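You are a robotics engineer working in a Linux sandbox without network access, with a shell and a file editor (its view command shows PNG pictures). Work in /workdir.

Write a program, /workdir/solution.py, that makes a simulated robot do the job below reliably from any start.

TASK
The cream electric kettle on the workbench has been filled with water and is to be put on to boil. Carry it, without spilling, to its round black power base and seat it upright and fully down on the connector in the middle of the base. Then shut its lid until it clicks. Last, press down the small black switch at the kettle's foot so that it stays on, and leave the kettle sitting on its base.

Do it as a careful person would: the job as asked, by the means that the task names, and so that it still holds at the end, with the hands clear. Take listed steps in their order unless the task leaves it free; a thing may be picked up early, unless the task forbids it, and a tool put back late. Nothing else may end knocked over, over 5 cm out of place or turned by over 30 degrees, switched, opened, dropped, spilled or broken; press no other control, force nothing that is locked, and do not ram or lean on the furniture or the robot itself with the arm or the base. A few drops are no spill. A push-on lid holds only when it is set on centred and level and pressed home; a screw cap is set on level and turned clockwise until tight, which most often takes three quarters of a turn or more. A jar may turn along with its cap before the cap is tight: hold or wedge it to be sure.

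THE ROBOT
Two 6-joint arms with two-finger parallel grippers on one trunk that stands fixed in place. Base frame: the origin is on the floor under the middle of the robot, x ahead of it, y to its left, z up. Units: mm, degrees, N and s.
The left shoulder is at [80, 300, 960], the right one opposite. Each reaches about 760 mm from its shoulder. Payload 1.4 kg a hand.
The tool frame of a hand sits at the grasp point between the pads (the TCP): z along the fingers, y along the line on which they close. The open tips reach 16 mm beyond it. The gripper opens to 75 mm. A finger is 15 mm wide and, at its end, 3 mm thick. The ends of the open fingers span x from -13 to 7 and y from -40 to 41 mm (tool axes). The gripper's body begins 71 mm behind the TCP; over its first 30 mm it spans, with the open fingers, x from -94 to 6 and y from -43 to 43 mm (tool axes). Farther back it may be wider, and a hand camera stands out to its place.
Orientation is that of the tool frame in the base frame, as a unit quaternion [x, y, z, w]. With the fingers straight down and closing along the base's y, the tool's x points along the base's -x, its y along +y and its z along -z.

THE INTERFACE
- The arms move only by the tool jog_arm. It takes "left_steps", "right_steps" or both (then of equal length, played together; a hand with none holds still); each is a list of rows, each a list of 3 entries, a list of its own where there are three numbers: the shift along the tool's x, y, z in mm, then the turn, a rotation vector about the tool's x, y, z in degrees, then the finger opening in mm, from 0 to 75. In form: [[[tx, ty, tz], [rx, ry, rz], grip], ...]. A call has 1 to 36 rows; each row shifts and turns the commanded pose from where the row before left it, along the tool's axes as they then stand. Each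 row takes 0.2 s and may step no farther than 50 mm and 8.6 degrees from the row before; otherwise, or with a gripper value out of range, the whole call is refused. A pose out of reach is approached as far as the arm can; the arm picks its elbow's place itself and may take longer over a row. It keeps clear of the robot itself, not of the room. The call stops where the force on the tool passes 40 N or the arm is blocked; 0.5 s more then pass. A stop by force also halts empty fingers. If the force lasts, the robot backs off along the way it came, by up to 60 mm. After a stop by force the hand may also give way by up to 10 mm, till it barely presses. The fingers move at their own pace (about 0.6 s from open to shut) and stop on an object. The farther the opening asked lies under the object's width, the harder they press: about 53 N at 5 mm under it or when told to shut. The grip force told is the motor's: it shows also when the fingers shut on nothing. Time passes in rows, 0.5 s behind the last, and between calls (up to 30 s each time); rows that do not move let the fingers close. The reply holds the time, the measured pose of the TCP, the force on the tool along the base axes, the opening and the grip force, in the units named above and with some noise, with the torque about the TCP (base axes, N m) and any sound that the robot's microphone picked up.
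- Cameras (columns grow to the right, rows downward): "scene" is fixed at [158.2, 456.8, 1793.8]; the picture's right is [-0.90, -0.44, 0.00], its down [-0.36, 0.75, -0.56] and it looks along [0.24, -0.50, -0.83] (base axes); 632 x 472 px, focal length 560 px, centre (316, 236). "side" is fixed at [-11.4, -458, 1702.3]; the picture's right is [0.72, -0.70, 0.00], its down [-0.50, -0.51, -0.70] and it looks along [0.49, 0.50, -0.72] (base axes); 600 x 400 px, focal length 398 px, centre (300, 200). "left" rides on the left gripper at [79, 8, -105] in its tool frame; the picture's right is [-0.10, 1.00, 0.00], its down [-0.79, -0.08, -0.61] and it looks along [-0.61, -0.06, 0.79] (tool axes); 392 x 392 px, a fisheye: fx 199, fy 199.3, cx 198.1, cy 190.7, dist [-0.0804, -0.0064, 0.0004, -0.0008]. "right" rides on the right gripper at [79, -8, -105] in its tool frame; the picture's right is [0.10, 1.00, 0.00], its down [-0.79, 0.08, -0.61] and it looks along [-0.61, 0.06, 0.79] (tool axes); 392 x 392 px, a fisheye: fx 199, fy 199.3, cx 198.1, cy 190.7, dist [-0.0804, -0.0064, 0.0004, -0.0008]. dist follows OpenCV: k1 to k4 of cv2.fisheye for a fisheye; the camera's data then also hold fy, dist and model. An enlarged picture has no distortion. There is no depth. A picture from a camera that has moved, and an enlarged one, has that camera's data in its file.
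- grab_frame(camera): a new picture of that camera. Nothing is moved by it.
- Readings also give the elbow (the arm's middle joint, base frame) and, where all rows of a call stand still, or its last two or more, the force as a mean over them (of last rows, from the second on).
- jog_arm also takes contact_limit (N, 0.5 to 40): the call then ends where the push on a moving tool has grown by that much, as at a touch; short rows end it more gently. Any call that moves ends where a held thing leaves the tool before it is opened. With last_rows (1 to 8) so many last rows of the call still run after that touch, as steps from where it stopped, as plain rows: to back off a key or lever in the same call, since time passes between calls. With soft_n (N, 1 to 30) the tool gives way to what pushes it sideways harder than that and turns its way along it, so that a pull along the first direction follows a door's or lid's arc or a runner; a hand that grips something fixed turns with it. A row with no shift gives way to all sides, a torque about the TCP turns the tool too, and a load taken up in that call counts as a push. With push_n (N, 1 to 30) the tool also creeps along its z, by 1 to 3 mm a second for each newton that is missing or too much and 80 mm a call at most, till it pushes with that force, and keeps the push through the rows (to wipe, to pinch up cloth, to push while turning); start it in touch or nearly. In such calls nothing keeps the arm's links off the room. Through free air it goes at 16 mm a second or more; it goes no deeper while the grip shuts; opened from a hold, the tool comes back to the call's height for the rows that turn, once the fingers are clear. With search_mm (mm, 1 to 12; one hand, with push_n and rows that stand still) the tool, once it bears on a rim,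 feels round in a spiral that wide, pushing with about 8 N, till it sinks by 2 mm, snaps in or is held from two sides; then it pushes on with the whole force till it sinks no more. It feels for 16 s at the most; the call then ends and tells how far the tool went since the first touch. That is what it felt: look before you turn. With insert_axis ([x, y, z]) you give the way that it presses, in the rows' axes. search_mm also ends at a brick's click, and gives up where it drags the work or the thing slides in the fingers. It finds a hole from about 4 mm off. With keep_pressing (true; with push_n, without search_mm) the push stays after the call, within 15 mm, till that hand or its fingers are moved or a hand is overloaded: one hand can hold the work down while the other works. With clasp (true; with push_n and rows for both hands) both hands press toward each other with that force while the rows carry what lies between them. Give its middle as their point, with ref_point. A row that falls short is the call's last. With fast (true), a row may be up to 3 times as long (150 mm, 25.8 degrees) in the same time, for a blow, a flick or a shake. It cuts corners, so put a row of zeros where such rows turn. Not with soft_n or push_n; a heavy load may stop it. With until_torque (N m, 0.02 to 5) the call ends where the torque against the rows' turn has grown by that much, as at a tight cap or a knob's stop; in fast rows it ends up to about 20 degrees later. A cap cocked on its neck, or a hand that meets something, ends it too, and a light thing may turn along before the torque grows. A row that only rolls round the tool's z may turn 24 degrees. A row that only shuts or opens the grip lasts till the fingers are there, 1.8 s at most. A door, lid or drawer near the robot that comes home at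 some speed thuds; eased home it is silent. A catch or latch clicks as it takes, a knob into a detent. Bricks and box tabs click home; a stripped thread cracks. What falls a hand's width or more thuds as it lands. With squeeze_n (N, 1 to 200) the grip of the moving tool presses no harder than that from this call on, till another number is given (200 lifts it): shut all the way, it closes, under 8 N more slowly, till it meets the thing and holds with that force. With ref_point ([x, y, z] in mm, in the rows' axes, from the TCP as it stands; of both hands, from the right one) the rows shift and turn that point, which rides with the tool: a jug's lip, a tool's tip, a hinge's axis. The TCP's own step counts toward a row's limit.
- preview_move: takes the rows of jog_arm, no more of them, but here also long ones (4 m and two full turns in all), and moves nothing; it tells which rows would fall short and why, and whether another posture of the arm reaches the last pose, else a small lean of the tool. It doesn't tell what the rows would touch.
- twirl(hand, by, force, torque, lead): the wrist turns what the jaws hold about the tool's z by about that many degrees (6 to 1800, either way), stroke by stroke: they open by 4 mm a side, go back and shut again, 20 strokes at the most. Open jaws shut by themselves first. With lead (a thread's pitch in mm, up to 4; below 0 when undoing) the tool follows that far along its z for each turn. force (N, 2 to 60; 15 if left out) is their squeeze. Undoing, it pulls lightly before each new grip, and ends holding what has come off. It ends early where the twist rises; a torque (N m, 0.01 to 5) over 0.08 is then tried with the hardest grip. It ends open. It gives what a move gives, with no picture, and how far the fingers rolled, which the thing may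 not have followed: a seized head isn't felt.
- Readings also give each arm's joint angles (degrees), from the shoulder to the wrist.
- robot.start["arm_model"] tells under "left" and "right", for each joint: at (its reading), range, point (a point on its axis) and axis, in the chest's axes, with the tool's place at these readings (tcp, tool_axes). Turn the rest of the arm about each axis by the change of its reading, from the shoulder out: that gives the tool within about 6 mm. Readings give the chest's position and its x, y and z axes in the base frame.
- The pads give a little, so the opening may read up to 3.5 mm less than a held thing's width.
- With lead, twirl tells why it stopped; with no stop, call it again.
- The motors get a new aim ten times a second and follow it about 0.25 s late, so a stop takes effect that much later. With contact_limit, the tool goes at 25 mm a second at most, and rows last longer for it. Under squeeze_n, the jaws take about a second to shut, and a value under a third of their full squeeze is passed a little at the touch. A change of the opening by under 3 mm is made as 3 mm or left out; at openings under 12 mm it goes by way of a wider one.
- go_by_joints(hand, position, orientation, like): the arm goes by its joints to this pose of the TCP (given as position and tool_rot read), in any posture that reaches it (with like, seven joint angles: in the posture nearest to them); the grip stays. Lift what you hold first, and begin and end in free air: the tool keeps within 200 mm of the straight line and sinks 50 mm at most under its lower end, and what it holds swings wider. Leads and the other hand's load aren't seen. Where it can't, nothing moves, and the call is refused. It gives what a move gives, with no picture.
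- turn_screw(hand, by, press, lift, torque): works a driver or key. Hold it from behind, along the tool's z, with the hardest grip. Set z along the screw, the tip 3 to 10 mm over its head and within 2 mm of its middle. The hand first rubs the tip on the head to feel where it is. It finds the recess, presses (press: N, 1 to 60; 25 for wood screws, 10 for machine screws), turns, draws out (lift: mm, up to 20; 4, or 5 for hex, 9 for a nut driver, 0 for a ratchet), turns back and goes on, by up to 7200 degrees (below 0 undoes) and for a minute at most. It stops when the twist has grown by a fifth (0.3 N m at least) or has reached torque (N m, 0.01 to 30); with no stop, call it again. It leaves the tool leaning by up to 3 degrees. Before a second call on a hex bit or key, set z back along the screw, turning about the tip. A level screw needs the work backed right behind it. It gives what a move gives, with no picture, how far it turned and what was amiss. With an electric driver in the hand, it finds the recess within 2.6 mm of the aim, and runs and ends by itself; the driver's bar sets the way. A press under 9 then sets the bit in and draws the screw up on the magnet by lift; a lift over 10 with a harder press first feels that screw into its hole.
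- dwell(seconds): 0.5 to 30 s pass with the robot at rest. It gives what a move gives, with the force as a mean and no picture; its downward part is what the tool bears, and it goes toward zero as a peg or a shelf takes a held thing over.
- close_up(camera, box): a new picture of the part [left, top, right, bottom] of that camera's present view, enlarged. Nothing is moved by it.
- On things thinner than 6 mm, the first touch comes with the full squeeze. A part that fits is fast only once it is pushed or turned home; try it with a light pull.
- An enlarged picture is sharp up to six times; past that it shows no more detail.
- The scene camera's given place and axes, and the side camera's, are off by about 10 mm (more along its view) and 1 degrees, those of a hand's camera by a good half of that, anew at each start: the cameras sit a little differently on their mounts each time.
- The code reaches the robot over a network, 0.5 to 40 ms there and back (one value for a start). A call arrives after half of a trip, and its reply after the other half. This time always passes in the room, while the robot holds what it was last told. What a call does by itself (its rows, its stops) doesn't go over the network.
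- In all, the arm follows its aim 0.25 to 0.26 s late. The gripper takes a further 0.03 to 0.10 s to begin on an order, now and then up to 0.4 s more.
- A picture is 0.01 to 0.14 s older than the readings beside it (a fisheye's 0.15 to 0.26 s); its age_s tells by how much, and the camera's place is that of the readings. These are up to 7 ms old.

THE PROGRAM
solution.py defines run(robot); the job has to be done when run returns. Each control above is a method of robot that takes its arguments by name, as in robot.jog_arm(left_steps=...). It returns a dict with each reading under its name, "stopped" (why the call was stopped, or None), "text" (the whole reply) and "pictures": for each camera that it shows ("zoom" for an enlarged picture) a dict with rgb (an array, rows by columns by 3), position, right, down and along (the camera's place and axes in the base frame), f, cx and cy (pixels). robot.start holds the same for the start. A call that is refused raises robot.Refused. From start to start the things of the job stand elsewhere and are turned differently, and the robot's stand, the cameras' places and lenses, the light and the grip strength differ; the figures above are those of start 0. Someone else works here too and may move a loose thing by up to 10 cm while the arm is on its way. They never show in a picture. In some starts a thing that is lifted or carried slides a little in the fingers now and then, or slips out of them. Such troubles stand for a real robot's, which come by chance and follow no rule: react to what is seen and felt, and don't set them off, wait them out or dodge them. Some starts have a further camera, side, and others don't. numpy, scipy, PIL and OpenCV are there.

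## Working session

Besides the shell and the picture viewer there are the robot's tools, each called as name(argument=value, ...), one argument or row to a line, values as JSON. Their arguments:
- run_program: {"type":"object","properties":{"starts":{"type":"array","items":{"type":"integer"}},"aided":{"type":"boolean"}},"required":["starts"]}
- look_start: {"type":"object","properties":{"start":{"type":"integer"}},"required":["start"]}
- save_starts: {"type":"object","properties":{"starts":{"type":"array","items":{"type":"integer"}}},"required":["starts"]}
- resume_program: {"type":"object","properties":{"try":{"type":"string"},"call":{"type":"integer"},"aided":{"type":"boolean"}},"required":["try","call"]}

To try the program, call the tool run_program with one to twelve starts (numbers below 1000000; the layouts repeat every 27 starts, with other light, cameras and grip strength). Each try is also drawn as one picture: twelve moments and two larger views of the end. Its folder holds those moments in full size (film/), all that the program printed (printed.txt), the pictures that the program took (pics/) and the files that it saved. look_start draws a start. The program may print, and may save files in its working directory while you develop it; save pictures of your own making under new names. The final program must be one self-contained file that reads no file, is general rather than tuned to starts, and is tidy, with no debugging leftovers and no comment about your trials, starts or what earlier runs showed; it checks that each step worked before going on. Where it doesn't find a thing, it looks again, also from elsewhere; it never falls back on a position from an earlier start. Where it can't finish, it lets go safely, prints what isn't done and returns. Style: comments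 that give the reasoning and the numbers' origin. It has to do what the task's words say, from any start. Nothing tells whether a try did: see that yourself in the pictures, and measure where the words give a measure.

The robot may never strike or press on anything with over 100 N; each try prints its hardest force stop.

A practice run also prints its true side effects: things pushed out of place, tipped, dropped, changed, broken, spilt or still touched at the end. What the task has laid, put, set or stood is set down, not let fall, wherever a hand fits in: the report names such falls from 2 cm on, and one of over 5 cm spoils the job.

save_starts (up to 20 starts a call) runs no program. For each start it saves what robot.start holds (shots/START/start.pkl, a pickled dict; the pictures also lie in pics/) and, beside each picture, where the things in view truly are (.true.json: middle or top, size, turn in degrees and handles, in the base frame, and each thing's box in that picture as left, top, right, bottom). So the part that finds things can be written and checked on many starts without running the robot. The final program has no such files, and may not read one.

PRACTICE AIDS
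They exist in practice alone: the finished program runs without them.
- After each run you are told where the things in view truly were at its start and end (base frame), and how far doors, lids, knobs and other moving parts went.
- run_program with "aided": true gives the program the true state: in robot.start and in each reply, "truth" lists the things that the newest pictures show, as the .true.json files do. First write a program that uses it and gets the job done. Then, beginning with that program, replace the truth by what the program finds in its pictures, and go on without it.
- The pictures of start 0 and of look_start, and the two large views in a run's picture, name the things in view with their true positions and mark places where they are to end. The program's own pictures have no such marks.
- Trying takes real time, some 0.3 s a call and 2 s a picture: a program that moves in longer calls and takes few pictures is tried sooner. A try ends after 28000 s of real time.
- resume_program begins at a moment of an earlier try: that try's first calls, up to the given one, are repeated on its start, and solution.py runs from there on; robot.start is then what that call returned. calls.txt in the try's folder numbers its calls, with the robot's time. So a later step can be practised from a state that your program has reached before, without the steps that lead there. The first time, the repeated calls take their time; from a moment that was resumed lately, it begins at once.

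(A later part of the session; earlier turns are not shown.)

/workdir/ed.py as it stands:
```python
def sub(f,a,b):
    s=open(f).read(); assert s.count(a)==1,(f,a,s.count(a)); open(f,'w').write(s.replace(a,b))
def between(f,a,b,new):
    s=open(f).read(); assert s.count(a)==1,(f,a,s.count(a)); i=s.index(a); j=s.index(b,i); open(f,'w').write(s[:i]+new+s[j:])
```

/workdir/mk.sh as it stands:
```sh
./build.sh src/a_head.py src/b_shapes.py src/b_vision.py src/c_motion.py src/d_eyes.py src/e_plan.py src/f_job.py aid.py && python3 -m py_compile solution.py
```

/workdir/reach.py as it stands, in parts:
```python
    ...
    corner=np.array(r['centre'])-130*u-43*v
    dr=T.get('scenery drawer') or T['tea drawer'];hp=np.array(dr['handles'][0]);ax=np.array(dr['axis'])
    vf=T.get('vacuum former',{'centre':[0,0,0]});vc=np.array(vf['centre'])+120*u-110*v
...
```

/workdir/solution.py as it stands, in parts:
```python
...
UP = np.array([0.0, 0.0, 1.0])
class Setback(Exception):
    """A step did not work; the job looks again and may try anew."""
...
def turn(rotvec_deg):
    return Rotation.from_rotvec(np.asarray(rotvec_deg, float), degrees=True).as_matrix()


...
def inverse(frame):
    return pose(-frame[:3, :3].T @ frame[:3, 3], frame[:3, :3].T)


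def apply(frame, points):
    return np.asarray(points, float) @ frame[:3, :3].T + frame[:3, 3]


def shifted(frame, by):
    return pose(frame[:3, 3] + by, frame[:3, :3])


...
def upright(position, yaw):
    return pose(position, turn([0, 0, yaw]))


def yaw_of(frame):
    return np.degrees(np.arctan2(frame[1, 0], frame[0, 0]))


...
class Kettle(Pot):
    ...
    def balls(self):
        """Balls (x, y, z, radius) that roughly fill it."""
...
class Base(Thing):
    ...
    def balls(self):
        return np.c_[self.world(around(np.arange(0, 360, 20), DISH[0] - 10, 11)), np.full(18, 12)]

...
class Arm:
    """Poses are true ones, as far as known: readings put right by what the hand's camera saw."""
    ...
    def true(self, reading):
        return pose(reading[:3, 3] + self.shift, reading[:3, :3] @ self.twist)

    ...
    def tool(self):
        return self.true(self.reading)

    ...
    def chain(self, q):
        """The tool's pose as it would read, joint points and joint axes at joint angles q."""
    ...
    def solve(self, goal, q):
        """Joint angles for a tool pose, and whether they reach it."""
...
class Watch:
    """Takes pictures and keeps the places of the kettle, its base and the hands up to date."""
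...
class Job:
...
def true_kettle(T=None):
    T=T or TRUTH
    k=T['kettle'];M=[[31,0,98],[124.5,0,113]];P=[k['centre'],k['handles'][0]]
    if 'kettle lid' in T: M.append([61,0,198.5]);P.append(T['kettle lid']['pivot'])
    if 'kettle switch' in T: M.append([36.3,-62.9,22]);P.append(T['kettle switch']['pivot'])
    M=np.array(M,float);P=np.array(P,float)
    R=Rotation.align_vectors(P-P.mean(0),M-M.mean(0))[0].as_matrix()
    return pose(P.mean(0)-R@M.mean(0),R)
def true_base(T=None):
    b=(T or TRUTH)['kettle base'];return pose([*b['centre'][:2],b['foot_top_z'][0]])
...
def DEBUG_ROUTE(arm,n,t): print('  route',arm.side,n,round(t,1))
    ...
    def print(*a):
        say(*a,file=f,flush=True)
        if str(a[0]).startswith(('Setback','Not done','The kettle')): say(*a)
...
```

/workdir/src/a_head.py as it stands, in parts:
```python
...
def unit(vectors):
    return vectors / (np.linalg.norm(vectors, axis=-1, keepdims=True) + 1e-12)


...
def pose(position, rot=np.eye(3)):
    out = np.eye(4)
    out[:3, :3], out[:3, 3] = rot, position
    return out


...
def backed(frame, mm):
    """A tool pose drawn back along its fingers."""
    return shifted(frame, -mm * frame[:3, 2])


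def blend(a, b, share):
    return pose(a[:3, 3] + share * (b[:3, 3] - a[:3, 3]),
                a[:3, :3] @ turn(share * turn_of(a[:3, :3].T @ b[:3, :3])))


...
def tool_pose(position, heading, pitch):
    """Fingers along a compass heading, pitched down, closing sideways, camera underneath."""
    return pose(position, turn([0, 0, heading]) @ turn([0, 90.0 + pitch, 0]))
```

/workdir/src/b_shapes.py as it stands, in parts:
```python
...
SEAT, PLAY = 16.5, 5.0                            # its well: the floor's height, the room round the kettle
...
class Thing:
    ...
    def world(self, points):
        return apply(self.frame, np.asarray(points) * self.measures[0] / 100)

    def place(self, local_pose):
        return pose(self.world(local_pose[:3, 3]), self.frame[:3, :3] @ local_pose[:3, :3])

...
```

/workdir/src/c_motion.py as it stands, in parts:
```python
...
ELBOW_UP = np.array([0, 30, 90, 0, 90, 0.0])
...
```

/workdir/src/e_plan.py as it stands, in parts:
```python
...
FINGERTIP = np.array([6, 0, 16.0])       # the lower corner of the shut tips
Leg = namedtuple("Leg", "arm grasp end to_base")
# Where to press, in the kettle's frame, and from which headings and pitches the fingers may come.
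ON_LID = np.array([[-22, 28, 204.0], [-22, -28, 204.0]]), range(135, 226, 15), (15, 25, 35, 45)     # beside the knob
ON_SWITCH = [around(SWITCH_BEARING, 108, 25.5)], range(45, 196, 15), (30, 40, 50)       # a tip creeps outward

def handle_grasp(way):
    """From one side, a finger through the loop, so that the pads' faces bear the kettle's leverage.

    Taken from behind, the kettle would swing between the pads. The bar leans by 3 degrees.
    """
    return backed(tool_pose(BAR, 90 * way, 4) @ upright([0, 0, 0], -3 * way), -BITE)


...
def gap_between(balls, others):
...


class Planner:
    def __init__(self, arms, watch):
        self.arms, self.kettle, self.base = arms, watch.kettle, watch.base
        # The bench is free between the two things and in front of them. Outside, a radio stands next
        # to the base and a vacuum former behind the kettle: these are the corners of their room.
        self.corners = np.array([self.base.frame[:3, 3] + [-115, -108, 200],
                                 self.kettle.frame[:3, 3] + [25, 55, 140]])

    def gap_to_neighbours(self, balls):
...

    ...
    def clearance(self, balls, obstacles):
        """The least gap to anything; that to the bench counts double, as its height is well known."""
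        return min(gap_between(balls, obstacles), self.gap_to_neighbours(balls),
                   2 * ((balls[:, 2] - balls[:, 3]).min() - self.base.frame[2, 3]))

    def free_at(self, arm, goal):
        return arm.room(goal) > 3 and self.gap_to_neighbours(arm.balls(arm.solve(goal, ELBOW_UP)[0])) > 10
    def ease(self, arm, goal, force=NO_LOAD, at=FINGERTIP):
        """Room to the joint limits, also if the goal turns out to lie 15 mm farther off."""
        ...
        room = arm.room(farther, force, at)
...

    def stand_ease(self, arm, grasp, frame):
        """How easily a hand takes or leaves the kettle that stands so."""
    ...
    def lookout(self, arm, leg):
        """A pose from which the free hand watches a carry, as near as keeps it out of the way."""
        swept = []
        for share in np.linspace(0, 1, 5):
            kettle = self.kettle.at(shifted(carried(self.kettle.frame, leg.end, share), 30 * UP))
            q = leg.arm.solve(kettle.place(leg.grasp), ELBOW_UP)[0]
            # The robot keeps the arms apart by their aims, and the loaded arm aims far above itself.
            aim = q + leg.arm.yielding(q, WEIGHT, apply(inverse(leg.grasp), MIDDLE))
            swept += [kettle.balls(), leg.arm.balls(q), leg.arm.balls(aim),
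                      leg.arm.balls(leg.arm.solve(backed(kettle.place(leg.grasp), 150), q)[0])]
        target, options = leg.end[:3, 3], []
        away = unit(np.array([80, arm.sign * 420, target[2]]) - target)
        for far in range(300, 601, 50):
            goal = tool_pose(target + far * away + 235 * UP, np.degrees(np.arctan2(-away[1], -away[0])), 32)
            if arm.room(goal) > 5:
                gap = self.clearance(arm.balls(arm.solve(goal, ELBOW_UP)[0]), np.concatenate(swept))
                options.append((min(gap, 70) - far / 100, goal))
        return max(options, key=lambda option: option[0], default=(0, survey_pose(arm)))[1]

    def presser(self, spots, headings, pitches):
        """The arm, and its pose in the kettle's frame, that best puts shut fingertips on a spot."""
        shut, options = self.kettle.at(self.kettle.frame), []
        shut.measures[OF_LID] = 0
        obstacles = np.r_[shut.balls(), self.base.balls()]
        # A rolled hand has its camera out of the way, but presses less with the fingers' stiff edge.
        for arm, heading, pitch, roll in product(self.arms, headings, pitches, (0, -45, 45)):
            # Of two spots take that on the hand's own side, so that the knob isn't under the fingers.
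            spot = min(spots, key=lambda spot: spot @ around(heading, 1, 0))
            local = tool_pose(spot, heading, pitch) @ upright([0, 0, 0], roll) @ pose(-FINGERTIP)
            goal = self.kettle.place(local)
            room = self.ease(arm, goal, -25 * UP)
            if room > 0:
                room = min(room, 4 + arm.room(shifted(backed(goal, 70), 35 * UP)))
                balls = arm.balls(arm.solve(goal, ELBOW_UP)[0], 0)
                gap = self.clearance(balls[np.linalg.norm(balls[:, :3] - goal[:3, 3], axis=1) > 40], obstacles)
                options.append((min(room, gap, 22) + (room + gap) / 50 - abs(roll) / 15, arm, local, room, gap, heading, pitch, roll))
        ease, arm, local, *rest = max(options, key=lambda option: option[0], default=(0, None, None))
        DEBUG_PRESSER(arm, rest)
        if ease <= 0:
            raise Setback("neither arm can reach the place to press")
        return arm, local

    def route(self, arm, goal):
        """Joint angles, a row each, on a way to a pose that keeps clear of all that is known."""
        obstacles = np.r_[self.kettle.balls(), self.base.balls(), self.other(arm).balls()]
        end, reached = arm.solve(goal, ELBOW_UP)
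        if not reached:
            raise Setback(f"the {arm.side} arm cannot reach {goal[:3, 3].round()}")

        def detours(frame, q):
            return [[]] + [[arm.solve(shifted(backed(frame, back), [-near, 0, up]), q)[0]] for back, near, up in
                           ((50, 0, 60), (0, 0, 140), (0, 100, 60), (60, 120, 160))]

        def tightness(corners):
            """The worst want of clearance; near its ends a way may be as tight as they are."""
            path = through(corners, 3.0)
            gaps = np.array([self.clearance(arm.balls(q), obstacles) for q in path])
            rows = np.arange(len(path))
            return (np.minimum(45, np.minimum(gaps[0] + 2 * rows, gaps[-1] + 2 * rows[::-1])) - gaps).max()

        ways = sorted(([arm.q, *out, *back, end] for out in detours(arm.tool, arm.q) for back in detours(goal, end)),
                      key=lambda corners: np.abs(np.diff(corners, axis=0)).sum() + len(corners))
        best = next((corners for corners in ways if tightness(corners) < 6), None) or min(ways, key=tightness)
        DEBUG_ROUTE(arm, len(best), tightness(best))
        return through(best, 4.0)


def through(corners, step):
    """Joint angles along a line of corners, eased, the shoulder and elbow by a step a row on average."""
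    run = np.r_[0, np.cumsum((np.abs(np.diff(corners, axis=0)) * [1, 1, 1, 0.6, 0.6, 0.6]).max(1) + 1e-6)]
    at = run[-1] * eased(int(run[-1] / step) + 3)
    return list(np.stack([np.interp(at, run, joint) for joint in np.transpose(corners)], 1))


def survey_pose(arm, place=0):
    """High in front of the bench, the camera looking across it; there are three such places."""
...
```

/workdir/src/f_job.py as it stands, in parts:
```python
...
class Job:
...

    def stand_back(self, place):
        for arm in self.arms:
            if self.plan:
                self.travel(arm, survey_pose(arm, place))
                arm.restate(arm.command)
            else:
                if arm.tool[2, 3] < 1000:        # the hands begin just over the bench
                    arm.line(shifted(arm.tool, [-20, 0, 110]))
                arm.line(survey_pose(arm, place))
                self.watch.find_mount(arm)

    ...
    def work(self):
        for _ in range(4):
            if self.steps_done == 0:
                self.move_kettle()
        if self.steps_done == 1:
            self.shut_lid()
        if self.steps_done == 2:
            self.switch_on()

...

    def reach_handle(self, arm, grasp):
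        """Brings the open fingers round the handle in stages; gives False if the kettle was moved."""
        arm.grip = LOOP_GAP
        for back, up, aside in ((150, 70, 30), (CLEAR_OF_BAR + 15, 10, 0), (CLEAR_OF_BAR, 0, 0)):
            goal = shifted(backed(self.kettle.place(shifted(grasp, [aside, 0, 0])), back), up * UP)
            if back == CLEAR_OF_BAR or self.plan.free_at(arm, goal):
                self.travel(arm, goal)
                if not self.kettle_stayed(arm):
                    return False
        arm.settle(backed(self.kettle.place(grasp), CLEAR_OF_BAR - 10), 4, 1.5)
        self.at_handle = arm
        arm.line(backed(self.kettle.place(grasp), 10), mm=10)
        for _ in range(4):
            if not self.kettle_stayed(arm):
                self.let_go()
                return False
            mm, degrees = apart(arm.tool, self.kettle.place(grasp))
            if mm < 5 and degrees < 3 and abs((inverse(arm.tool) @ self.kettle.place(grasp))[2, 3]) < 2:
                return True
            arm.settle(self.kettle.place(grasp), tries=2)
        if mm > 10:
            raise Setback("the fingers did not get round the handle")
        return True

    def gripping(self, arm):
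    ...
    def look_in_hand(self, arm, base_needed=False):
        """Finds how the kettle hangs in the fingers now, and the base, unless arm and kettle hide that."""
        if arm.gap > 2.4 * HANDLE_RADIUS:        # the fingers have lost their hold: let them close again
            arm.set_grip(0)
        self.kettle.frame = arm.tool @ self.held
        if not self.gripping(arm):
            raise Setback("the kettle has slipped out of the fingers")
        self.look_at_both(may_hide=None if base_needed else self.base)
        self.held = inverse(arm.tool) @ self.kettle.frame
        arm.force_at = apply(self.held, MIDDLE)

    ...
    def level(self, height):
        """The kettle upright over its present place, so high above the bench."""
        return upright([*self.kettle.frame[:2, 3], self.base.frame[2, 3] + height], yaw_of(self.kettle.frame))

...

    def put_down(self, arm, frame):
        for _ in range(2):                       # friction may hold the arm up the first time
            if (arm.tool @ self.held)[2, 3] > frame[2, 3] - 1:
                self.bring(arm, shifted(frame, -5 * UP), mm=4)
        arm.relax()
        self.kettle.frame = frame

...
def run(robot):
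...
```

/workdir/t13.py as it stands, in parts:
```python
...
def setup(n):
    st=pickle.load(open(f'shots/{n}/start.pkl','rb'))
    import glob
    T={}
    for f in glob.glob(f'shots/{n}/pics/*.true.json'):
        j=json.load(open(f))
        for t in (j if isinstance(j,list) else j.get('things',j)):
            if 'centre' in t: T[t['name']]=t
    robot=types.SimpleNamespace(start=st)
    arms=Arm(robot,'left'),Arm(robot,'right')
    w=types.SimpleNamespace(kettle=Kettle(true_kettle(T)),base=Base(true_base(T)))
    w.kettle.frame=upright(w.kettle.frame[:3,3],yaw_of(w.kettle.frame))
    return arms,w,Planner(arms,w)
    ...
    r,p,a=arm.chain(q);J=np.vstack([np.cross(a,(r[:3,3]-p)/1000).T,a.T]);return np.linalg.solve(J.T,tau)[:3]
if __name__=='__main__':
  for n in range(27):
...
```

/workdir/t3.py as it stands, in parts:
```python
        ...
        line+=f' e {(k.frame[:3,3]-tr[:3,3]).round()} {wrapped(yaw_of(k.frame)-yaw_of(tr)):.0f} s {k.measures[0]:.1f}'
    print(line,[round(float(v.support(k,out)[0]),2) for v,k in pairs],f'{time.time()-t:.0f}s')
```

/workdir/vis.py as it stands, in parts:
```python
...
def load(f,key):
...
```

```bash
cd /workdir && python3 - <<'E'
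from ed import *
f='src/e_plan.py'
sub(f,'''        """The least gap to anything; that to the bench counts double, as its height is well known."""
        return min(gap_between(balls, obstacles), self.gap_to_neighbours(balls),
                   2 * ((balls[:, 2] - balls[:, 3]).min() - self.base.frame[2, 3]))
''','''        """The least gap to anything; that to the bench counts double, as its height is well known."""
        x, y, z, radius = balls.T
        return min(gap_between(balls, obstacles), self.gap_to_neighbours(balls),
                   (np.hypot(x, y) - radius).min() - MAST, 2 * ((z - radius).min() - self.base.frame[2, 3]))
''')
sub(f,'''Leg = namedtuple(''','''MAST = 40.0              # the radius of the robot's own post
Leg = namedtuple(''')
between(f,'''        ways = sorted(([arm.q''','''

def through''','''        def length(corners):
            return np.abs(np.diff(corners, axis=0)).sum() + len(corners)

        ways = sorted(([arm.q, *out, *back, end] for out in detours(arm.tool, arm.q) for back in detours(goal, end)),
                      key=length)
        best = next((corners for corners in ways if tightness(corners) < 6), None)
        if best is None:
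            best = bent(min(ways, key=tightness), lambda way: max(tightness(way), 3) + length(way) / 20, arm.limits)
            if tightness(best) > 25:
                raise Setback(f"the {arm.side} arm has no free way to {goal[:3, 3].round()}")
        DEBUG_ROUTE(arm, len(best), tightness(best))
        return through(best, 4.0)


def bent(corners, cost, limits):
    """A way bent at three corners, by trial and error, to where it costs least."""
    path, chance = through(corners, 1.0), np.random.default_rng(0)
    best = np.array([corners[0], *(path[len(path) * quarter // 4] for quarter in (1, 2, 3)), corners[-1]])
    least = cost(best)
    for spread in np.geomspace(25, 3, 400):
        tried = best.copy()
        tried[1:4] = np.clip(best[1:4] + np.outer(chance.random(3) ** 2, chance.normal(0, spread, 6)),
                             limits[0] + 12, limits[1] - 12)
        if (price := cost(tried)) < least:
            best, least = tried, price
    return best
''')
f='src/f_job.py'
sub(f,'''        self.kettle.frame = arm.tool @ self.held
        if not self.gripping(arm):
            raise Setback("the kettle has slipped out of the fingers")
''','''        if not self.gripping(arm):
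            self.kettle.frame = self.level(0)
            raise Setback("the kettle has slipped out of the fingers")
        self.kettle.frame = arm.tool @ self.held
''')
E
./mk.sh
cat > simk.py <<'E'
"""Kinematic fuzz of the planning: perfect vision and arms."""
import pickle,json,sys,types,glob,time,numpy as np
import solution as S
from solution import *
for n in dir(S):
    if n.startswith('DEBUG'): setattr(S,n,lambda *a:None)
def truth(n):
    T={}
    for f in glob.glob(f'shots/{n}/pics/*.true.json'):
        j=json.load(open(f))
        for t in (j if isinstance(j,list) else j.get('things',j)):
            if 'centre' in t: T[t['name']]=t
    return T
def boxes(T):
    out={}
    yaw=T['radio']['yaw'] if 'radio' in T else T['plastic sheet']['yaw']
    if 'radio' in T: out['radio']=(upright(T['radio']['centre'],yaw),np.array(T['radio']['size'])/2)
    R=turn([0,0,yaw+88])
    for name,off in (('vacuum former',[0,0,0]),('vacuum former vacuum key',[109,63,4]),('vacuum former power switch',[115,-87,4])):
        if name in T: out['former']=(upright(T[name]['centre']+R@off,yaw),np.array([120,118,56]));break
    return out
def boxgap(box,balls):
    return (np.linalg.norm(np.maximum(0,np.abs(apply(inverse(box[0]),balls[:,:3]))-box[1]),axis=1)-balls[:,3]).min()
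def edge_x(T,p):
    d=T.get('tea drawer') or T['scenery drawer'];return -(np.array(p)-d['handles'][0])@d['axis']
def sim(n,seed,verbose=False):
    st=pickle.load(open(f'shots/{n}/start.pkl','rb'));T=truth(n);BX=boxes(T);rng=np.random.default_rng(seed*100+n)
    class Refused(Exception):pass
    robot=types.SimpleNamespace(start=st,Refused=Refused)
    K=true_kettle(T);B=true_base(T);K=upright([*K[:2,3],B[2,3]],yaw_of(K))
    W=types.SimpleNamespace(K=K,B=B,moved=seed==0,log=[],gaps={},job=None,lid=82.,sw=0.,rel=None,ph='')
    which=rng.integers(2)
    while seed:
        a=rng.uniform(0,7);d=rng.uniform(30,100)*np.array([np.cos(a),np.sin(a),0])
        K2,B2=(shifted(K,d)@upright([0,0,0],rng.uniform(-30,30)),B) if which else (K,shifted(B,d))
        bl=np.r_[Kettle(K2).balls(),Base(B2).balls()]
        if min(boxgap(b,bl) for b in BX.values())>5 and gap_between(Kettle(K2).balls(),Base(B2).balls())>5 and min(edge_x(T,K2[:3,3]),edge_x(T,B2[:3,3]))>85: break
    if seed: W.log.append(f"{'K' if which else 'B'}{d[:2].round()}")
    def see(w,*a,**k):
        w.kettle.frame,w.base.frame=W.K,W.B;w.kettle.measures[1:]=W.lid,W.sw
    Watch.keep_up=Watch.survey=see;Watch.find_mount=lambda *a:None
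    def note(k,v):
        if v<W.gaps.get(k,(999,))[0]: W.gaps[k]=(round(v),W.ph)
    def track(a,path,force=None,free=True):
        job=W.job;fr=sys._getframe(1);names=[]
        while fr: names.append(fr.f_code.co_name);fr=fr.f_back
        W.ph=a.side[0]+':'+'/'.join([x for x in names if x not in('follow','line','settle')][:2])
        if a.grip>0: a.gap=a.grip
        elif job.at_handle is not a: a.gap=0
        if force is not None: a.force=np.asarray(force,float)
        for q in path:
            a.q=a.goal=q;a.reading=a.chain(q)[0];b=a.balls()
            if W.rel is not None and job.at_handle is a:
                W.K=a.tool@W.rel
                for nm,bx in BX.items(): note('K-'+nm,boxgap(bx,Kettle(W.K).balls()))
            for nm,bx in BX.items(): note(nm,boxgap(bx,b))
            note('arm',gap_between(b,job.arms[a is job.arms[0]].balls()));note('elbow',q[2]);note('pitch',q[3]+88)
            if 'travel' in names or 'stand_back' in names: note('K',gap_between(b,Kettle(W.K,(100,W.lid,0)).balls()))
        if 'reach_handle' in names and not W.moved: W.moved=True;W.K,W.B=K2,B2
        if 'put_down' in names:
            on=np.linalg.norm((W.K-W.B)[:2,3])<5;dz=W.B[2,3]+16*on-W.K[2,3]
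            if not a.force.any(): W.K=shifted(W.K,dz*UP);a.reading=shifted(a.reading,dz*UP);a.q=a.solve(a.reading,a.q)[0];note('edge',edge_x(T,W.K[:3,3]))
        if 'press' in names:
            a.heard='click'
            if 'shut_lid' in names: W.lid=0
            else: W.sw=14
        if 'shut_lid' in names and names[0]=='follow' and names[1]=='shut_lid': W.lid=3
    def set_grip(a,o,s=0):
        a.grip=o;a.gap=o or 20.6;W.rel=None if o else inverse(a.tool)@W.K
    Arm.track=track;Arm.set_grip=set_grip;Arm.restate=lambda *a:None
    S.DEBUG_FAULT=lambda job:setattr(W,'job',job)
    S.DEBUG_PLAN=lambda takes,puts,ease,leg:W.log.append(f"{leg.arm.side[0]}{'A' if leg.grasp[1,2]>0 else 'B'}{yaw_of(W.K):.0f}>{yaw_of(leg.end):.0f}{'*' if leg.to_base else ''}({ease:.0f})")
    S.DEBUG_ROUTE=lambda arm,k,t:k==5 and W.log.append(f'bent{t:.0f}')
    S.DEBUG_PRESSER=lambda arm,rest:W.log.append(f"P{arm and arm.side[0]}{np.array(rest[:2]).round()}")
    S.print=lambda *a:W.log.append('OK' if a[0].startswith('The kettle') else ' '.join(a))
    S.ATTEMPTS=3
    t=time.time();run(robot)
    lim=dict(K=10,edge=85,elbow=40,pitch=14,arm=30)
    print(n,seed,f'{time.time()-t:.0f}s',*W.log,{k:v for k,v in W.gaps.items() if v[0]<lim.get(k,15)},flush=True)
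if __name__=='__main__':
    for seed in eval(sys.argv[2]):
        for n in eval(sys.argv[1]): sim(n,seed)
E
(OMP_NUM_THREADS=1 python3 simk.py 'range(0,14)' '[0]' > /tmp/s0.txt 2>&1 & OMP_NUM_THREADS=1 python3 simk.py 'range(14,27)' '[0]' > /tmp/s1.txt 2>&1; wait); cat /tmp/s0.txt /tmp/s1.txt
```

```text
0 0 2s lA-84>-175*(26) Pr[22. 17.] Pr[53. 32.] OK {}
1 0 2s rB178>150*(16) Pr[21. 24.] Pr[30. 32.] OK {'elbow': (25, 'r:travel/switch_on')}
2 0 2s lA-94>-165*(15) Pr[20.  8.] Pr[55. 32.] OK {}
3 0 3s lA-98>-165(8) rB-165>150*(9) Pr[27. 12.] Pl[ 2. 32.] OK {}
4 0 3s lA-85>-175*(17) Pr[7. 8.] Pl[35. 33.] OK {}
5 0 2s rB-177>150*(18) Pr[22. 19.] Pl[41. 32.] OK {}
6 0 3s rB177>150*(18) Pr[21. 19.] Pr[15. 19.] OK {}
7 0 2s rB176>150*(18) Pr[15. 16.] Pr[ 2. 19.] OK {'elbow': (38, 'r:travel/switch_on')}
8 0 6s lA-95>180(6) rB180>150*(18) bent3 Pr[31. 19.] Pr[36. 19.] OK {}
9 0 3s lA-93>-175*(21) Pr[23. 17.] Pr[52. 34.] OK {}
10 0 4s rB176>150*(18) Pr[21. 12.] Pl[ 1. 28.] Setback: neither arm can reach the place to press Pl[ 1. 28.] Setback: neither arm can reach the place to press Pl[ 1. 28.] Setback: neither arm can reach the place to press Not done: switching the kettle on {}
11 0 3s lA-90>-175*(18) Pr[24. 17.] Pr[52. 34.] OK {'radio': (8, 'r:stand_back/survey')}
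12 0 9s rA-30>-75(8) lA-75>-175*(8) bent1 Pr[27. 17.] Pr[55. 34.] OK {'radio': (13, 'r:stand_back/survey')}
13 0 6s rB-177>150*(18) Pr[23. 26.] Pr[25. 32.] bent3 OK {'elbow': (22, 'r:travel/stand_back')}
14 0 2s rB179>150*(18) Pr[29. 19.] Pl[37. 32.] OK {}
15 0 2s lA-89>-175*(27) Pr[15. 16.] Pr[61. 32.] OK {}
16 0 2s lA-159>-175*(23) Pr[13. 12.] Pl[45. 33.] OK {}
17 0 4s lA-91>180(6) rB180>150*(18) Pr[33. 19.] Pr[20. 32.] OK {'radio': (13, 'r:stand_back/survey'), 'elbow': (20, 'r:travel/switch_on')}
18 0 3s lA-143>-175*(16) Pr[30. 25.] Pl[49. 33.] OK {}
19 0 3s lA-87>-175*(19) Pr[23. 11.] Pr[60. 32.] OK {}
20 0 2s lA-151>-175*(18) Pr[16. 17.] Pr[58. 32.] OK {'radio': (7, 'r:stand_back/survey')}
21 0 2s lA-90>-175*(21) Pr[18. 11.] Pr[58. 32.] OK {}
22 0 2s lA-89>-165*(9) Pr[16. 17.] Pr[57. 34.] OK {}
23 0 2s lA-87>-175*(5) Pr[16. 17.] Pr[54. 34.] OK {}
24 0 2s lA-97>-165*(12) Pr[11.  8.] Pr[58. 32.] OK {}
25 0 6s lA-86>180(8) rB-180>150*(18) bent3 Pr[34. 19.] Pr[23. 32.] OK {'elbow': (22, 'r:travel/switch_on')}
26 0 3s lA-170>-175*(23) Pr[28. 23.] Pl[56. 33.] OK {'radio': (-6, 'r:stand_back/survey')}
```

```bash
cd /workdir && cat > t14.py <<'E'
from simk import *
from t13 import setup
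for n in (26,20,11,12,17,18):
    arms,w,P=setup(n);a=arms[1];bx=boxes(truth(n))['radio']
    p0=a.tool;p1=shifted(p0,[-20,0,110]);p2=survey_pose(a);q=a.q;o=[]
    for g in [blend(p0,p1,s) for s in np.linspace(0,1,5)]+[blend(p1,p2,s) for s in np.linspace(0.1,1,6)]:
        q=a.solve(g,q)[0];b=a.balls(q);gs=[boxgap(bx,b[i:i+1]) for i in range(len(b))];o.append((round(min(gs)),int(np.argmin(gs))))
    print(n,p0[:3,3],bx[0][:3,3],len(b),o)
for n in (3,7,10):
    arms,w,P=setup(n);K=w.kettle;K.frame=upright(w.base.world(SEAT*UP),150);K.measures[1]=0
    obstacles=np.r_[K.balls(),w.base.balls()];o=[]
    for arm,h,p,r in product(arms,range(30,226,15),(10,20,30,40,50),(0,-45,45,-90,90)):
        local=tool_pose(ON_SWITCH[0][0],h,p)@upright([0,0,0],r)@pose(-FINGERTIP);goal=K.place(local)
        room=P.ease(arm,goal,-25*UP)
        if room>0:
            q=arm.solve(goal,ELBOW_UP)[0];balls=arm.balls(q,0);gap=P.clearance(balls[np.linalg.norm(balls[:,:3]-goal[:3,3],axis=1)>40],obstacles)
            o.append((round(min(room,gap)),round(room),round(gap),arm.side[0],h,p,r,round(q[2])))
    print(n,sorted(o)[::-1][:8])
    print([(y,round(P.stand_ease(arms[1],handle_grasp(-1),upright(w.base.world(SEAT*UP),y)))) for y in range(130,190,5)])
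E
python3 t14.py; ls -d runs/*start10 runs/*start26 runs/*start20; grep -h PRESSER runs/*start10/debug.txt runs/025_start7/debug.txt
```

```text
26 [ 396.6 -296.8  884.2] [ 548. -436.  952.] 34 [(-10, 20), (6, 20), (29, 20), (50, 31), (60, 31), (78, 30), (111, 30), (136, 26), (149, 26), (168, 26), (192, 26)]
20 [ 397.5 -297.5  884.1] [ 577. -418.  948.] 34 [(3, 20), (18, 20), (40, 20), (63, 31), (73, 31), (92, 31), (127, 30), (153, 26), (165, 26), (183, 26), (206, 26)]
11 [ 396.3 -299.7  883.9] [ 556. -466.  952.] 34 [(6, 20), (17, 20), (37, 20), (56, 30), (64, 30), (80, 30), (113, 30), (139, 26), (151, 26), (171, 26), (195, 26)]
12 [ 398.1 -297.3  885.8] [ 550. -475.  961.] 34 [(12, 20), (18, 20), (35, 20), (45, 30), (52, 30), (68, 30), (101, 30), (128, 26), (140, 26), (158, 26), (183, 26)]
17 [ 398.3 -302.6  885.5] [ 562. -469.  957.] 34 [(11, 20), (21, 20), (40, 20), (61, 30), (69, 30), (84, 30), (116, 30), (144, 26), (155, 26), (173, 26), (197, 26)]
18 [ 306.6 -302.3  884.1] [ 492. -511.  946.] 34 [(65, 20), (74, 20), (89, 20), (104, 30), (112, 30), (119, 30), (137, 30), (148, 26), (148, 26), (158, 26), (175, 26)]
3 [(25, 29, 25, 'l', 180, 10, -90, 80), (25, 25, 29, 'l', 165, 10, 90, 84), (23, 23, 28, 'l', 195, 20, -45, 72), (23, 23, 28, 'l', 165, 20, 45, 72), (22, 22, 28, 'l', 165, 20, 90, 80), (20, 20, 29, 'l', 150, 10, 90, 80), (20, 20, 28, 'l', 180, 20, -45, 69), (19, 19, 23, 'l', 165, 30, 90, 70)]
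[(130, 30), (135, 29), (140, 29), (145, 30), (150, 18), (155, 4), (160, -10), (165, -23), (170, -37), (175, -42), (180, -7), (185, -1)]
7 [(25, 25, 25, 'l', 180, 10, -90, 74), (17, 23, 17, 'l', 165, 20, 90, 72), (16, 18, 16, 'l', 180, 20, -90, 68), (14, 26, 14, 'r', 210, 20, -45, 75), (14, 26, 14, 'l', 165, 10, 90, 77), (12, 15, 12, 'l', 150, 20, 90, 68), (12, 12, 28, 'l', 195, 20, -45, 62), (12, 12, 28, 'l', 165, 20, 45, 63)]
[(130, 30), (135, 29), (140, 30), (145, 31), (150, 18), (155, 4), (160, -10), (165, -23), (170, -37), (175, -4), (180, -1), (185, -1)]
10 [(25, 25, 25, 'l', 180, 10, -90, 74), (19, 22, 19, 'l', 165, 20, 90, 73), (18, 25, 18, 'l', 165, 10, 90, 79), (16, 19, 16, 'l', 180, 20, -90, 68), (14, 14, 14, 'r', 210, 20, -45, 64), (13, 13, 28, 'l', 195, 20, -45, 64), (13, 13, 28, 'l', 165, 20, 45, 64), (11, 11, 27, 'l', 165, 10, -90, 61)]
[(130, 33), (135, 32), (140, 32), (145, 31), (150, 18), (155, 4), (160, -10), (165, -23), (170, -37), (175, 0), (180, -1), (185, -1)]
runs/003_start10
runs/004_start10
runs/005_start10
runs/006_start10
runs/007_start10
runs/016_start10
runs/018_start20
PRESSER right room gap heading pitch [ 16.8  15.7 225.   25.    0. ]
PRESSER left room gap heading pitch [ 31.8  32.5 180.   30.  -45. ]
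PRESSER right room gap heading pitch [ 27.2  11.8 225.   15.    0. ]
PRESSER right room gap heading pitch [  1.4  18.8 195.   30.    0. ]ls: cannot access 'runs/*start26': No such file or directory
```

```bash
cd /workdir && python3 - <<'E'
from ed import *
f='src/e_plan.py'
sub(f,'''range(45, 196, 15), (30, 40, 50) ''','''range(45, 196, 15), (20, 30, 40, 50) ''')
sub(f,'''                options.append((min(room, gap, 22) + (room + gap) / 50 - abs(roll) / 15, arm, local, room, gap, heading, pitch, roll))
''','''                options.append((min(room, gap, 22) * (1 + (room + gap) / 1000 - abs(roll) / 330), arm, local, room, gap, heading, pitch, roll))
''')
sub(f,'''        def detours(frame, q):
            return [[]] + [[arm.solve(shifted(backed(frame, back), [-near, 0, up]), q)[0]] for back, near, up in
                           ((50, 0, 60), (0, 0, 140), (0, 100, 60), (60, 120, 160))]
''','''        def detours(frame, q):
            aside = [arm.solve(shifted(backed(frame, back), [-near, 0, up]), q)[0]
                     for back, near, up in ((50, 0, 60), (0, 0, 140), (0, 100, 60), (60, 120, 160))]
            return [[]] + [[np.clip(corner, *limits)] for corner in aside]
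''')
sub(f,'''        end, reached = arm.solve(goal, ELBOW_UP)
        if not reached:''','''        limits = arm.limits + np.outer([1, -1], [12, 12, 25, 12, 12, 12])
        end, reached = arm.solve(goal, ELBOW_UP)
        if not reached:''')
sub(f,'''length(way) / 20, arm.limits)''','''length(way) / 20, limits)''')
sub(f,'''        tried[1:4] = np.clip(best[1:4] + np.outer(chance.random(3) ** 2, chance.normal(0, spread, 6)),
                             limits[0] + 12, limits[1] - 12)
''','''        tried[1:4] = np.clip(best[1:4] + np.outer(chance.random(3) ** 2, chance.normal(0, spread, 6)), *limits)
''')
E
./mk.sh; sed -i 's/rest\[:2\]/rest/; s/lim=dict(K=10/lim=dict(radio=-99 if W.gaps.get("radio",(0,""))[1].endswith("stand_back\/survey") else 15,K=10/' simk.py
sed -i "s/            for nm,bx in BX.items(): note(nm,boxgap(bx,b))/            for nm,bx in BX.items():\n                if job.plan: note(nm,boxgap(bx,b))/" simk.py
cat > fz.sh <<'E'
(OMP_NUM_THREADS=1 python3 simk.py 'range(0,14)' "$1" > /tmp/s0.txt 2>&1 & OMP_NUM_THREADS=1 python3 simk.py 'range(14,27)' "$1" > /tmp/s1.txt 2>&1; wait); cat /tmp/s0.txt /tmp/s1.txt | sed 's/\. / /g; s/\.\]/]/g; s/  */ /g; s/\[ /[/g' > /tmp/s.txt
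E
chmod +x fz.sh; ./fz.sh '[0]'; cat /tmp/s.txt
```

```text
0 0 3s lA-84>-175*(26) Pr[22 17 165 25 0] Pr[53 32 180 30 0] OK {}
1 0 6s rB178>150*(16) Pr[21 24 210 35 0] Pr[30 32 180 30 0] bent-1 OK {}
2 0 3s lA-94>-165*(15) Pr[20 8 165 15 0] Pr[55 32 180 30 0] OK {}
3 0 4s lA-98>-165(8) rB-165>150*(9) Pr[30 15 225 15 45] Pl[23 27 195 20 -45] OK {}
4 0 3s lA-85>-175*(17) Pr[7 8 195 15 0] Pl[35 33 150 30 0] OK {}
5 0 3s rB-177>150*(18) Pr[22 19 225 25 0] Pl[41 32 180 30 0] OK {}
6 0 3s rB177>150*(18) Pr[21 19 225 25 0] Pl[33 27 165 20 45] OK {}
7 0 3s rB176>150*(18) Pr[15 16 210 25 45] Pl[12 27 165 20 45] OK {}
8 0 7s lA-95>180(6) rB180>150*(18) bent3 Pr[31 19 225 25 0] Pr[36 19 195 30 0] OK {}
9 0 3s lA-93>-175*(21) Pr[23 17 165 25 0] Pr[52 34 165 40 0] OK {}
10 0 3s rB176>150*(18) Pr[24 15 225 15 45] Pl[14 27 195 20 -45] OK {}
11 0 3s lA-90>-175*(18) Pr[24 17 165 25 0] Pr[52 34 165 40 0] OK {}
12 0 9s rA-30>-75(8) lA-75>-175*(8) bent0 Pr[27 17 165 25 0] Pr[55 34 165 40 0] OK {}
13 0 6s rB-177>150*(18) Pr[23 26 225 35 0] Pr[25 32 180 30 0] bent3 OK {}
14 0 3s rB179>150*(18) Pr[29 19 225 25 0] Pl[37 32 180 30 0] OK {}
15 0 3s lA-89>-175*(27) Pr[15 16 210 25 45] Pr[61 32 180 30 0] OK {}
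16 0 3s lA-159>-175*(23) Pr[13 12 210 15 45] Pl[45 33 150 30 0] OK {}
17 0 7s lA-91>180(6) rB180>150*(18) Pr[33 19 225 25 0] Pr[20 32 180 30 0] bent-1 OK {}
18 0 3s lA-143>-175*(16) Pr[30 25 165 35 0] Pl[49 33 120 30 0] OK {}
19 0 3s lA-87>-175*(19) Pr[23 11 195 25 0] Pr[60 32 180 30 0] OK {}
20 0 3s lA-151>-175*(18) Pr[16 17 165 25 0] Pr[58 32 180 30 0] OK {}
21 0 3s lA-90>-175*(21) Pr[18 11 195 25 0] Pr[58 32 180 30 0] OK {}
22 0 3s lA-89>-165*(9) Pr[16 17 165 25 0] Pr[57 34 165 30 0] OK {}
23 0 3s lA-87>-175*(5) Pr[16 17 165 25 0] Pr[54 34 165 30 0] OK {}
24 0 3s lA-97>-165*(12) Pr[11 8 150 15 0] Pr[58 32 180 30 0] OK {}
25 0 9s lA-86>180(8) rB-180>150*(18) bent3 Pr[34 19 225 25 0] Pr[23 32 180 30 0] bent-1 OK {}
26 0 3s lA-170>-175*(23) Pr[28 23 195 35 0] Pl[56 33 135 30 0] OK {}
```

```bash
cd /workdir && ./fz.sh 'range(1,7)'; wc -l /tmp/s.txt; grep -v 'OK {}' /tmp/s.txt | cut -c1-260 | sed 's/Setback: neither arm can carry the kettle from where it stands to its base/NOCARRY/g; s/Not done.*on {/ND {/'
```

```text
162 /tmp/s.txt
12 1 2s B[80 -31] rA-30>-75(8) lA-75>-175*(-1) NOCARRY lA-75>-175*(-1) NOCARRY lA-75>-175*(-1) Setback: neither arm can carry 
1 3 5s B[90 19] rB178>150*(16) Pr[17 16 210 25 45] Pr[3 -9 195 30 45] Setback: neither arm can reach the place to press Pr[3 -9 195 30 45] Setback: neither arm can reach the place to press Pr[3 -9 195 30 45] Setback: neither arm can reach the place to press No
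4 3 3s K[57 1] lA-85>-175*(17) lA-77>-175*(16) Pr[7 8 195 15 0] Pl[35 33 150 30 0] OK {'K-former': (13, 'l:take_weight/carry')}
8 3 4s K[-68 -58] lA-95>180(6) lA-95>180(14) rB180>150*(16) Pr[31 19 225 25 0] Pr[36 19 195 30 0] OK {'arm': (20, 'l:travel/reach_handle')}
9 3 3s K[-11 73] lA-93>-175*(21) lA-91>-175*(21) Pr[23 17 165 25 0] Pr[52 34 165 40 0] OK {'K-former': (14, 'l:bring/carry_toward')}
10 3 3s B[70 31] rB176>150*(18) PNone[] Setback: neither arm can reach the place to press PNone[] Setback: neither arm can reach the place to press PNone[] Setback: neither arm can reach the place to press ND {}
10 4 1s B[89 -12] rB176>150*(18) Setback: the base is no longer in this hand's reach lB176>-175*(-1) NOCARRY lB176>-175*(-1) Setback: neither arm can carry the kettle from where it stands to it
11 4 2s B[100 2] lA-90>-175*(18) Setback: the base is no longer in this hand's reach lA-90>-175*(-1) NOCARRY lA-90>-175*(-1) Setback: neither arm can carry the kettle from where it stands to it
9 5 3s K[4 42] lA-93>-175*(21) lA-78>-175*(21) Pr[23 17 165 25 0] Pr[52 34 165 40 0] OK {'K-former': (11, 'l:bring/carry_toward')}
12 5 9s B[30 12] rA-30>-75(8) lA-75>-165(10) bent2 rB-165>150*(10) Pr[29 19 225 25 0] Pr[33 19 195 30 0] OK {'arm': (-14, 'l:travel/reach_handle')}
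2 6 2s B[87 -6] lA-94>-165*(15) Setback: the base is no longer in this hand's reach lA-94>-175*(-1) NOCARRY lA-94>-175*(-1) Setback: neither arm can carry the kettle from where it stands to its
4 6 3s B[31 1] lA-85>-175*(17) Pr[0 -2 150 15 45] Setback: neither arm can reach the place to press Pr[0 -2 150 15 45] Setback: neither arm can reach the place to press Pr[0 -2 150 15 45] Setback: neither arm can reach the place to press Not done: shutting the
5 6 4s B[64 -34] rB-177>150*(18) Setback: the base is no longer in this hand's reach rB-177>-165(11) lA-165>-175*(11) Pr[1 4 195 25 -45] Pl[30 33 150 30 0] OK {'elbow': (33, 'r:shut_lid/work')}
8 6 6s B[36 -30] lA-95>180(6) rB180>140*(5) bent3 Pr[19 16 210 25 0] Pr[13 27 195 20 -45] OK {'radio': (14, 'r:let_go/move_kettle')}
13 6 2s B[63 -54] rB-177>150*(18) Setback: the base is no longer in this hand's reach lA-177>-175*(-1) NOCARRY lA-177>-175*(-1) Setback: neither arm can carry the kettle from where it stands to
16 1 1s B[96 -14] lA-159>-175*(23) Setback: the base is no longer in this hand's reach lA-159>-175*(-1) NOCARRY lA-159>-175*(-1) Setback: neither arm can carry the kettle from where it stands t
22 1 2s K[57 -33] lA-89>-165*(9) lA-73>-165*(-1) NOCARRY lA-73>-165*(-1) NOCARRY lA-73>-165*(-1) Setback: neither arm can carr
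24 1 2s K[69 -69] lA-97>-165*(12) lA-82>-165*(-1) NOCARRY lA-82>-165*(-1) NOCARRY lA-82>-165*(-1) Setback: neither arm can car
22 2 2s B[90 -20] lA-89>-165*(9) Setback: the base is no longer in this hand's reach lA-89>-175*(-1) NOCARRY lA-89>-175*(-1) Setback: neither arm can carry the kettle from where it stands to it
25 2 7s K[-11 -93] lA-86>180(8) lA-92>180(9) rB180>150*(10) Pr[34 19 225 25 0] Pr[23 32 180 30 0] bent1 OK {'arm': (4, 'l:travel/reach_handle')}
16 3 3s B[90 36] lA-159>-175*(23) PNone[] Setback: neither arm can reach the place to press PNone[] Setback: neither arm can reach the place to press PNone[] Setback: neither arm can reach the place to press Not done: shutting the lid, switching the kettle on 
23 3 2s K[89 -42] lA-87>-175*(5) rA-72>-90(-0) NOCARRY rA-72>-90(-0) NOCARRY rA-72>-90(-0) Setback: neither arm can carry the 
20 4 3s K[94 32] lA-151>-175*(18) lA-157>-175*(6) Pr[16 17 165 25 0] Pr[58 32 180 30 0] OK {'K-former': (11, 'l:take_weight/carry')}
17 5 7s K[-42 19] lA-91>180(6) lA-112>-165(7) rB-165>150*(8) Pr[33 19 225 25 0] Pr[20 32 180 30 0] bent-1 OK {'arm': (-17, 'r:travel/move_kettle')}
19 5 3s K[65 6] lA-87>-175*(19) lA-91>-175*(19) Pr[23 11 195 25 0] Pr[60 32 180 30 0] OK {'K-former': (10, 'l:bring/carry_toward')}
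25 5 9s K[30 7] lA-86>180(8) lA-111>180(7) rB-180>150*(18) bent3 Pr[34 19 225 25 0] Pr[23 32 180 30 0] bent-1 OK {'arm': (-47, 'r:travel/move_kettle')}
16 6 3s B[61 -14] lA-159>-175*(23) Pr[1 -5 180 15 45] Setback: neither arm can reach the place to press Pr[1 -5 180 15 45] Setback: neither arm can reach the place to press Pr[1 -5 180 15 45] Setback: neither arm can reach the place to press Not done: shutting
17 6 7s K[-3 57] lA-91>180(6) lA-71>-165(9) rB-165>150*(10) Pr[33 19 225 25 0] Pr[20 32 180 30 0] bent-1 OK {'K-former': (8, 'l:take_weight/carry')}
25 6 6s B[87 -8] lA-86>180(8) lA-180>-120(0) rA-120>-155*(1) bent3 Setback: the right arm cannot reach [504 -151 1010] Setback: the right arm cannot reach [487 -125 975] Setback: the right arm cannot reach [487 -125 975] Setback: the right arm cannot reach [48
```

```bash
cd /workdir && python3 - <<'E'
from simk import truth
for n in range(13):
    print(n,*[(truth(m)['kettle']['centre'],truth(m)['kettle']['yaw'],truth(m)['kettle base']['centre'][:2]) for m in (n,n+27)])
E
```

```text
0 ([517.0, 62.0, 961.0], -84.0, [588.0, -180.0]) ([517.0, 62.0, 961.0], -84.0, [588.0, -180.0])
1 ([567.0, -5.0, 951.0], 178.0, [597.0, -229.0]) ([567.0, -5.0, 951.0], 178.0, [597.0, -229.0])
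2 ([636.0, 106.0, 951.0], -93.0, [655.0, -137.0]) ([636.0, 106.0, 951.0], -93.0, [655.0, -137.0])
3 ([559.0, 81.0, 950.0], -98.0, [678.0, -136.0]) ([559.0, 81.0, 950.0], -98.0, [678.0, -136.0])
4 ([589.0, 139.0, 966.0], -84.0, [673.0, -84.0]) ([589.0, 139.0, 966.0], -84.0, [673.0, -84.0])
5 ([504.0, 143.0, 963.0], -177.0, [610.0, -71.0]) ([504.0, 143.0, 963.0], -177.0, [610.0, -71.0])
6 ([572.0, 81.0, 967.0], 177.0, [634.0, -167.0]) ([572.0, 81.0, 967.0], 177.0, [634.0, -167.0])
7 ([597.0, 53.0, 957.0], 176.0, [676.0, -177.0]) ([597.0, 53.0, 957.0], 176.0, [676.0, -177.0])
8 ([590.0, 24.0, 954.0], -94.0, [623.0, -227.0]) ([590.0, 24.0, 954.0], -94.0, [623.0, -227.0])
9 ([562.0, 42.0, 967.0], -93.0, [586.0, -195.0]) ([562.0, 42.0, 967.0], -93.0, [586.0, -195.0])
10 ([622.0, 72.0, 964.0], 177.0, [686.0, -153.0]) ([622.0, 72.0, 964.0], 177.0, [686.0, -153.0])
11 ([546.0, 32.0, 954.0], -90.0, [596.0, -199.0]) ([546.0, 32.0, 954.0], -90.0, [596.0, -199.0])
12 ([462.0, 53.0, 963.0], -30.0, [591.0, -224.0]) ([462.0, 53.0, 963.0], -30.0, [591.0, -224.0])
```

```bash
cd /workdir && python3 - <<'E'
from ed import *
f='simk.py'
sub(f,"T=truth(n);BX=boxes(T);rng=np.random.default_rng(seed*100+n)\n","""T=truth(n);rng=np.random.default_rng(seed*100+n);tag=seed
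    if seed>=100:
        M=pose([600+rng.uniform(-35,35),rng.uniform(-35,35),0],turn([0,0,dy:=rng.uniform(-4,4)]))@pose([-600,0,0])
        for t in T.values():
            for k in ('centre','handles','pivot'):
                if k in t: t[k]=apply(M,t[k])
            if 'axis' in t: t['axis']=M[:3,:3]@t['axis']
            if 'yaw' in t: t['yaw']+=dy
        seed=0
    BX=boxes(T)
""")
sub(f,"    W=types.SimpleNamespace(K=K","    if tag>=100: K=K@upright([0,0,0],rng.uniform(-12,12) if tag<200 else rng.uniform(-190,-10)-yaw_of(K))\n    W=types.SimpleNamespace(K=K")
sub(f,"    print(n,seed,f'{time.time()-t:.0f}s',","    W.log=[x.replace('Setback: neither arm can carry the kettle from where it stands to its base','NOCARRY').replace('Setback: neither arm can reach the place to press','NOPRESS')[:60] for x in dict.fromkeys(W.log)]\n    print(n,tag,f'{time.time()-t:.0f}s',K[:2,3].round(),B[:2,3].round(),")
f='src/e_plan.py'
sub(f,'''        swept = []
        for share''','''        swept = [leg.arm.balls()]
        for share''')
sub(f,'''        target, options = leg.end[:3, 3], []
        away = unit(np.array([80, arm.sign * 420, target[2]]) - target)
        for far in range(300, 601, 50):
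            goal = tool_pose(target + far * away + 235 * UP, np.degrees(np.arctan2(-away[1], -away[0])), 32)
            if arm.room(goal) > 5:
                gap = self.clearance(arm.balls(arm.solve(goal, ELBOW_UP)[0]), np.concatenate(swept))
                options.append((min(gap, 70) - far / 100, goal))
        return max(options, key=lambda option: option[0], default=(0, survey_pose(arm)))[1]
''','''        target = leg.end[:3, 3]
        away = unit(np.array([80, arm.sign * 420, target[2]]) - target)
        goals = [tool_pose(target + far * away + 235 * UP, np.degrees(np.arctan2(-away[1], -away[0])), 32)
                 for far in range(300, 601, 50)] + [survey_pose(arm, place) for place in (0, 2)]

        def merit(goal):
            gap = self.clearance(arm.balls(arm.solve(goal, ELBOW_UP)[0]), np.concatenate(swept))
            return arm.room(goal) > 5, min(gap, 70) - np.linalg.norm(goal[:3, 3] - target) / 100

        return max(goals, key=merit)
''')
E
./mk.sh; ./fz.sh 'range(100,106)'; wc -l /tmp/s.txt; grep -v 'OK {}' /tmp/s.txt | cut -c1-260
```

```text
162 /tmp/s.txt
4 101 3s [607 202] [698 -51] lA-94>-165*(17) Pr[1 -20 195 15 -45] NOPRESS Not done: shutting the lid, switching the kettle on {}
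4 102 3s [618 189] [703 -67] lA-77>-155*(11) Pr[1 -6 165 15 45] NOPRESS Not done: shutting the lid, switching the kettle on {}
4 103 3s [610 185] [707 -66] lA-87>-155*(9) Pr[0 -6 165 15 45] NOPRESS Not done: shutting the lid, switching the kettle on {}
4 104 3s [618 175] [688 -85] lA-86>-165*(14) Pr[3 -5 180 15 45] NOPRESS Not done: shutting the lid, switching the kettle on {}
25 105 10s [510 38] [591 -237] lA-77>180(10) bent0 rB-180>150*(18) bent2 Pr[19 24 210 35 0] Pr[32 32 180 30 0] OK {'arm': (27, 'l:travel/reach_handle')}
```

```bash
cd /workdir && ./fz.sh 'range(200,204)'; wc -l /tmp/s.txt; grep -v 'OK {}' /tmp/s.txt | cut -c1-260
```

```text
108 /tmp/s.txt
6 200 2s [586 48] [604 -199] lA-29>-175*(-1) NOCARRY Not done: seating the kettle on its base, shutting the lid, {}
7 200 1s [647 31] [710 -192] lA-41>-175*(-1) NOCARRY Not done: seating the kettle on its base, shutting the lid, {}
10 200 1s [662 44] [708 -177] lA-53>-175*(-1) NOCARRY Not done: seating the kettle on its base, shutting the lid, {}
1 201 2s [587 -21] [587 -243] lA-68>-175*(-1) NOCARRY Not done: seating the kettle on its base, shutting the lid, {}
2 201 2s [674 141] [679 -133] lA-48>-165*(-1) NOCARRY Not done: seating the kettle on its base, shutting the lid, {}
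5 201 2s [557 121] [620 -98] lA-13>-175*(-1) NOCARRY Not done: seating the kettle on its base, shutting the lid, {}
7 201 1s [620 53] [676 -172] lA-20>-175*(-1) NOCARRY Not done: seating the kettle on its base, shutting the lid, {}
10 201 2s [674 96] [696 -128] lA-51>-165*(-1) NOCARRY Not done: seating the kettle on its base, shutting the lid, {}
6 202 2s [619 47] [640 -199] lA-25>-165*(-1) NOCARRY Not done: seating the kettle on its base, shutting the lid, {}
7 202 1s [654 69] [717 -154] lA-57>-175*(-1) NOCARRY Not done: seating the kettle on its base, shutting the lid, {}
13 202 2s [508 17] [544 -228] lA-31>-175*(-1) NOCARRY Not done: seating the kettle on its base, shutting the lid, {}
7 203 2s [646 82] [684 -147] lA-11>-165*(-1) NOCARRY Not done: seating the kettle on its base, shutting the lid, {}
10 203 1s [614 52] [659 -169] lA-19>-165*(-1) NOCARRY Not done: seating the kettle on its base, shutting the lid, {}
16 200 1s [612 109] [646 -105] lA-27>-175*(-1) NOCARRY Not done: seating the kettle on its base, shutting the lid, {}
20 200 2s [565 92] [579 -142] lB-66>-175*(-1) NOCARRY Not done: seating the kettle on its base, shutting the lid, {}
20 201 2s [551 107] [578 -126] lA-39>-175*(-1) NOCARRY Not done: seating the kettle on its base, shutting the lid, {}
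24 201 3s [617 117] [628 -165] lA-139>-175*(16) Pr[18 11 195 25 0] Pr[58 32 180 30 0] OK {'radio': (13, 'r:relax/press')}
16 203 1s [609 164] [624 -52] lA-33>-175*(-1) NOCARRY Not done: seating the kettle on its base, shutting the lid, {}
17 203 1s [562 34] [616 -246] lA-16>-175*(-1) NOCARRY Not done: seating the kettle on its base, shutting the lid, {}
```

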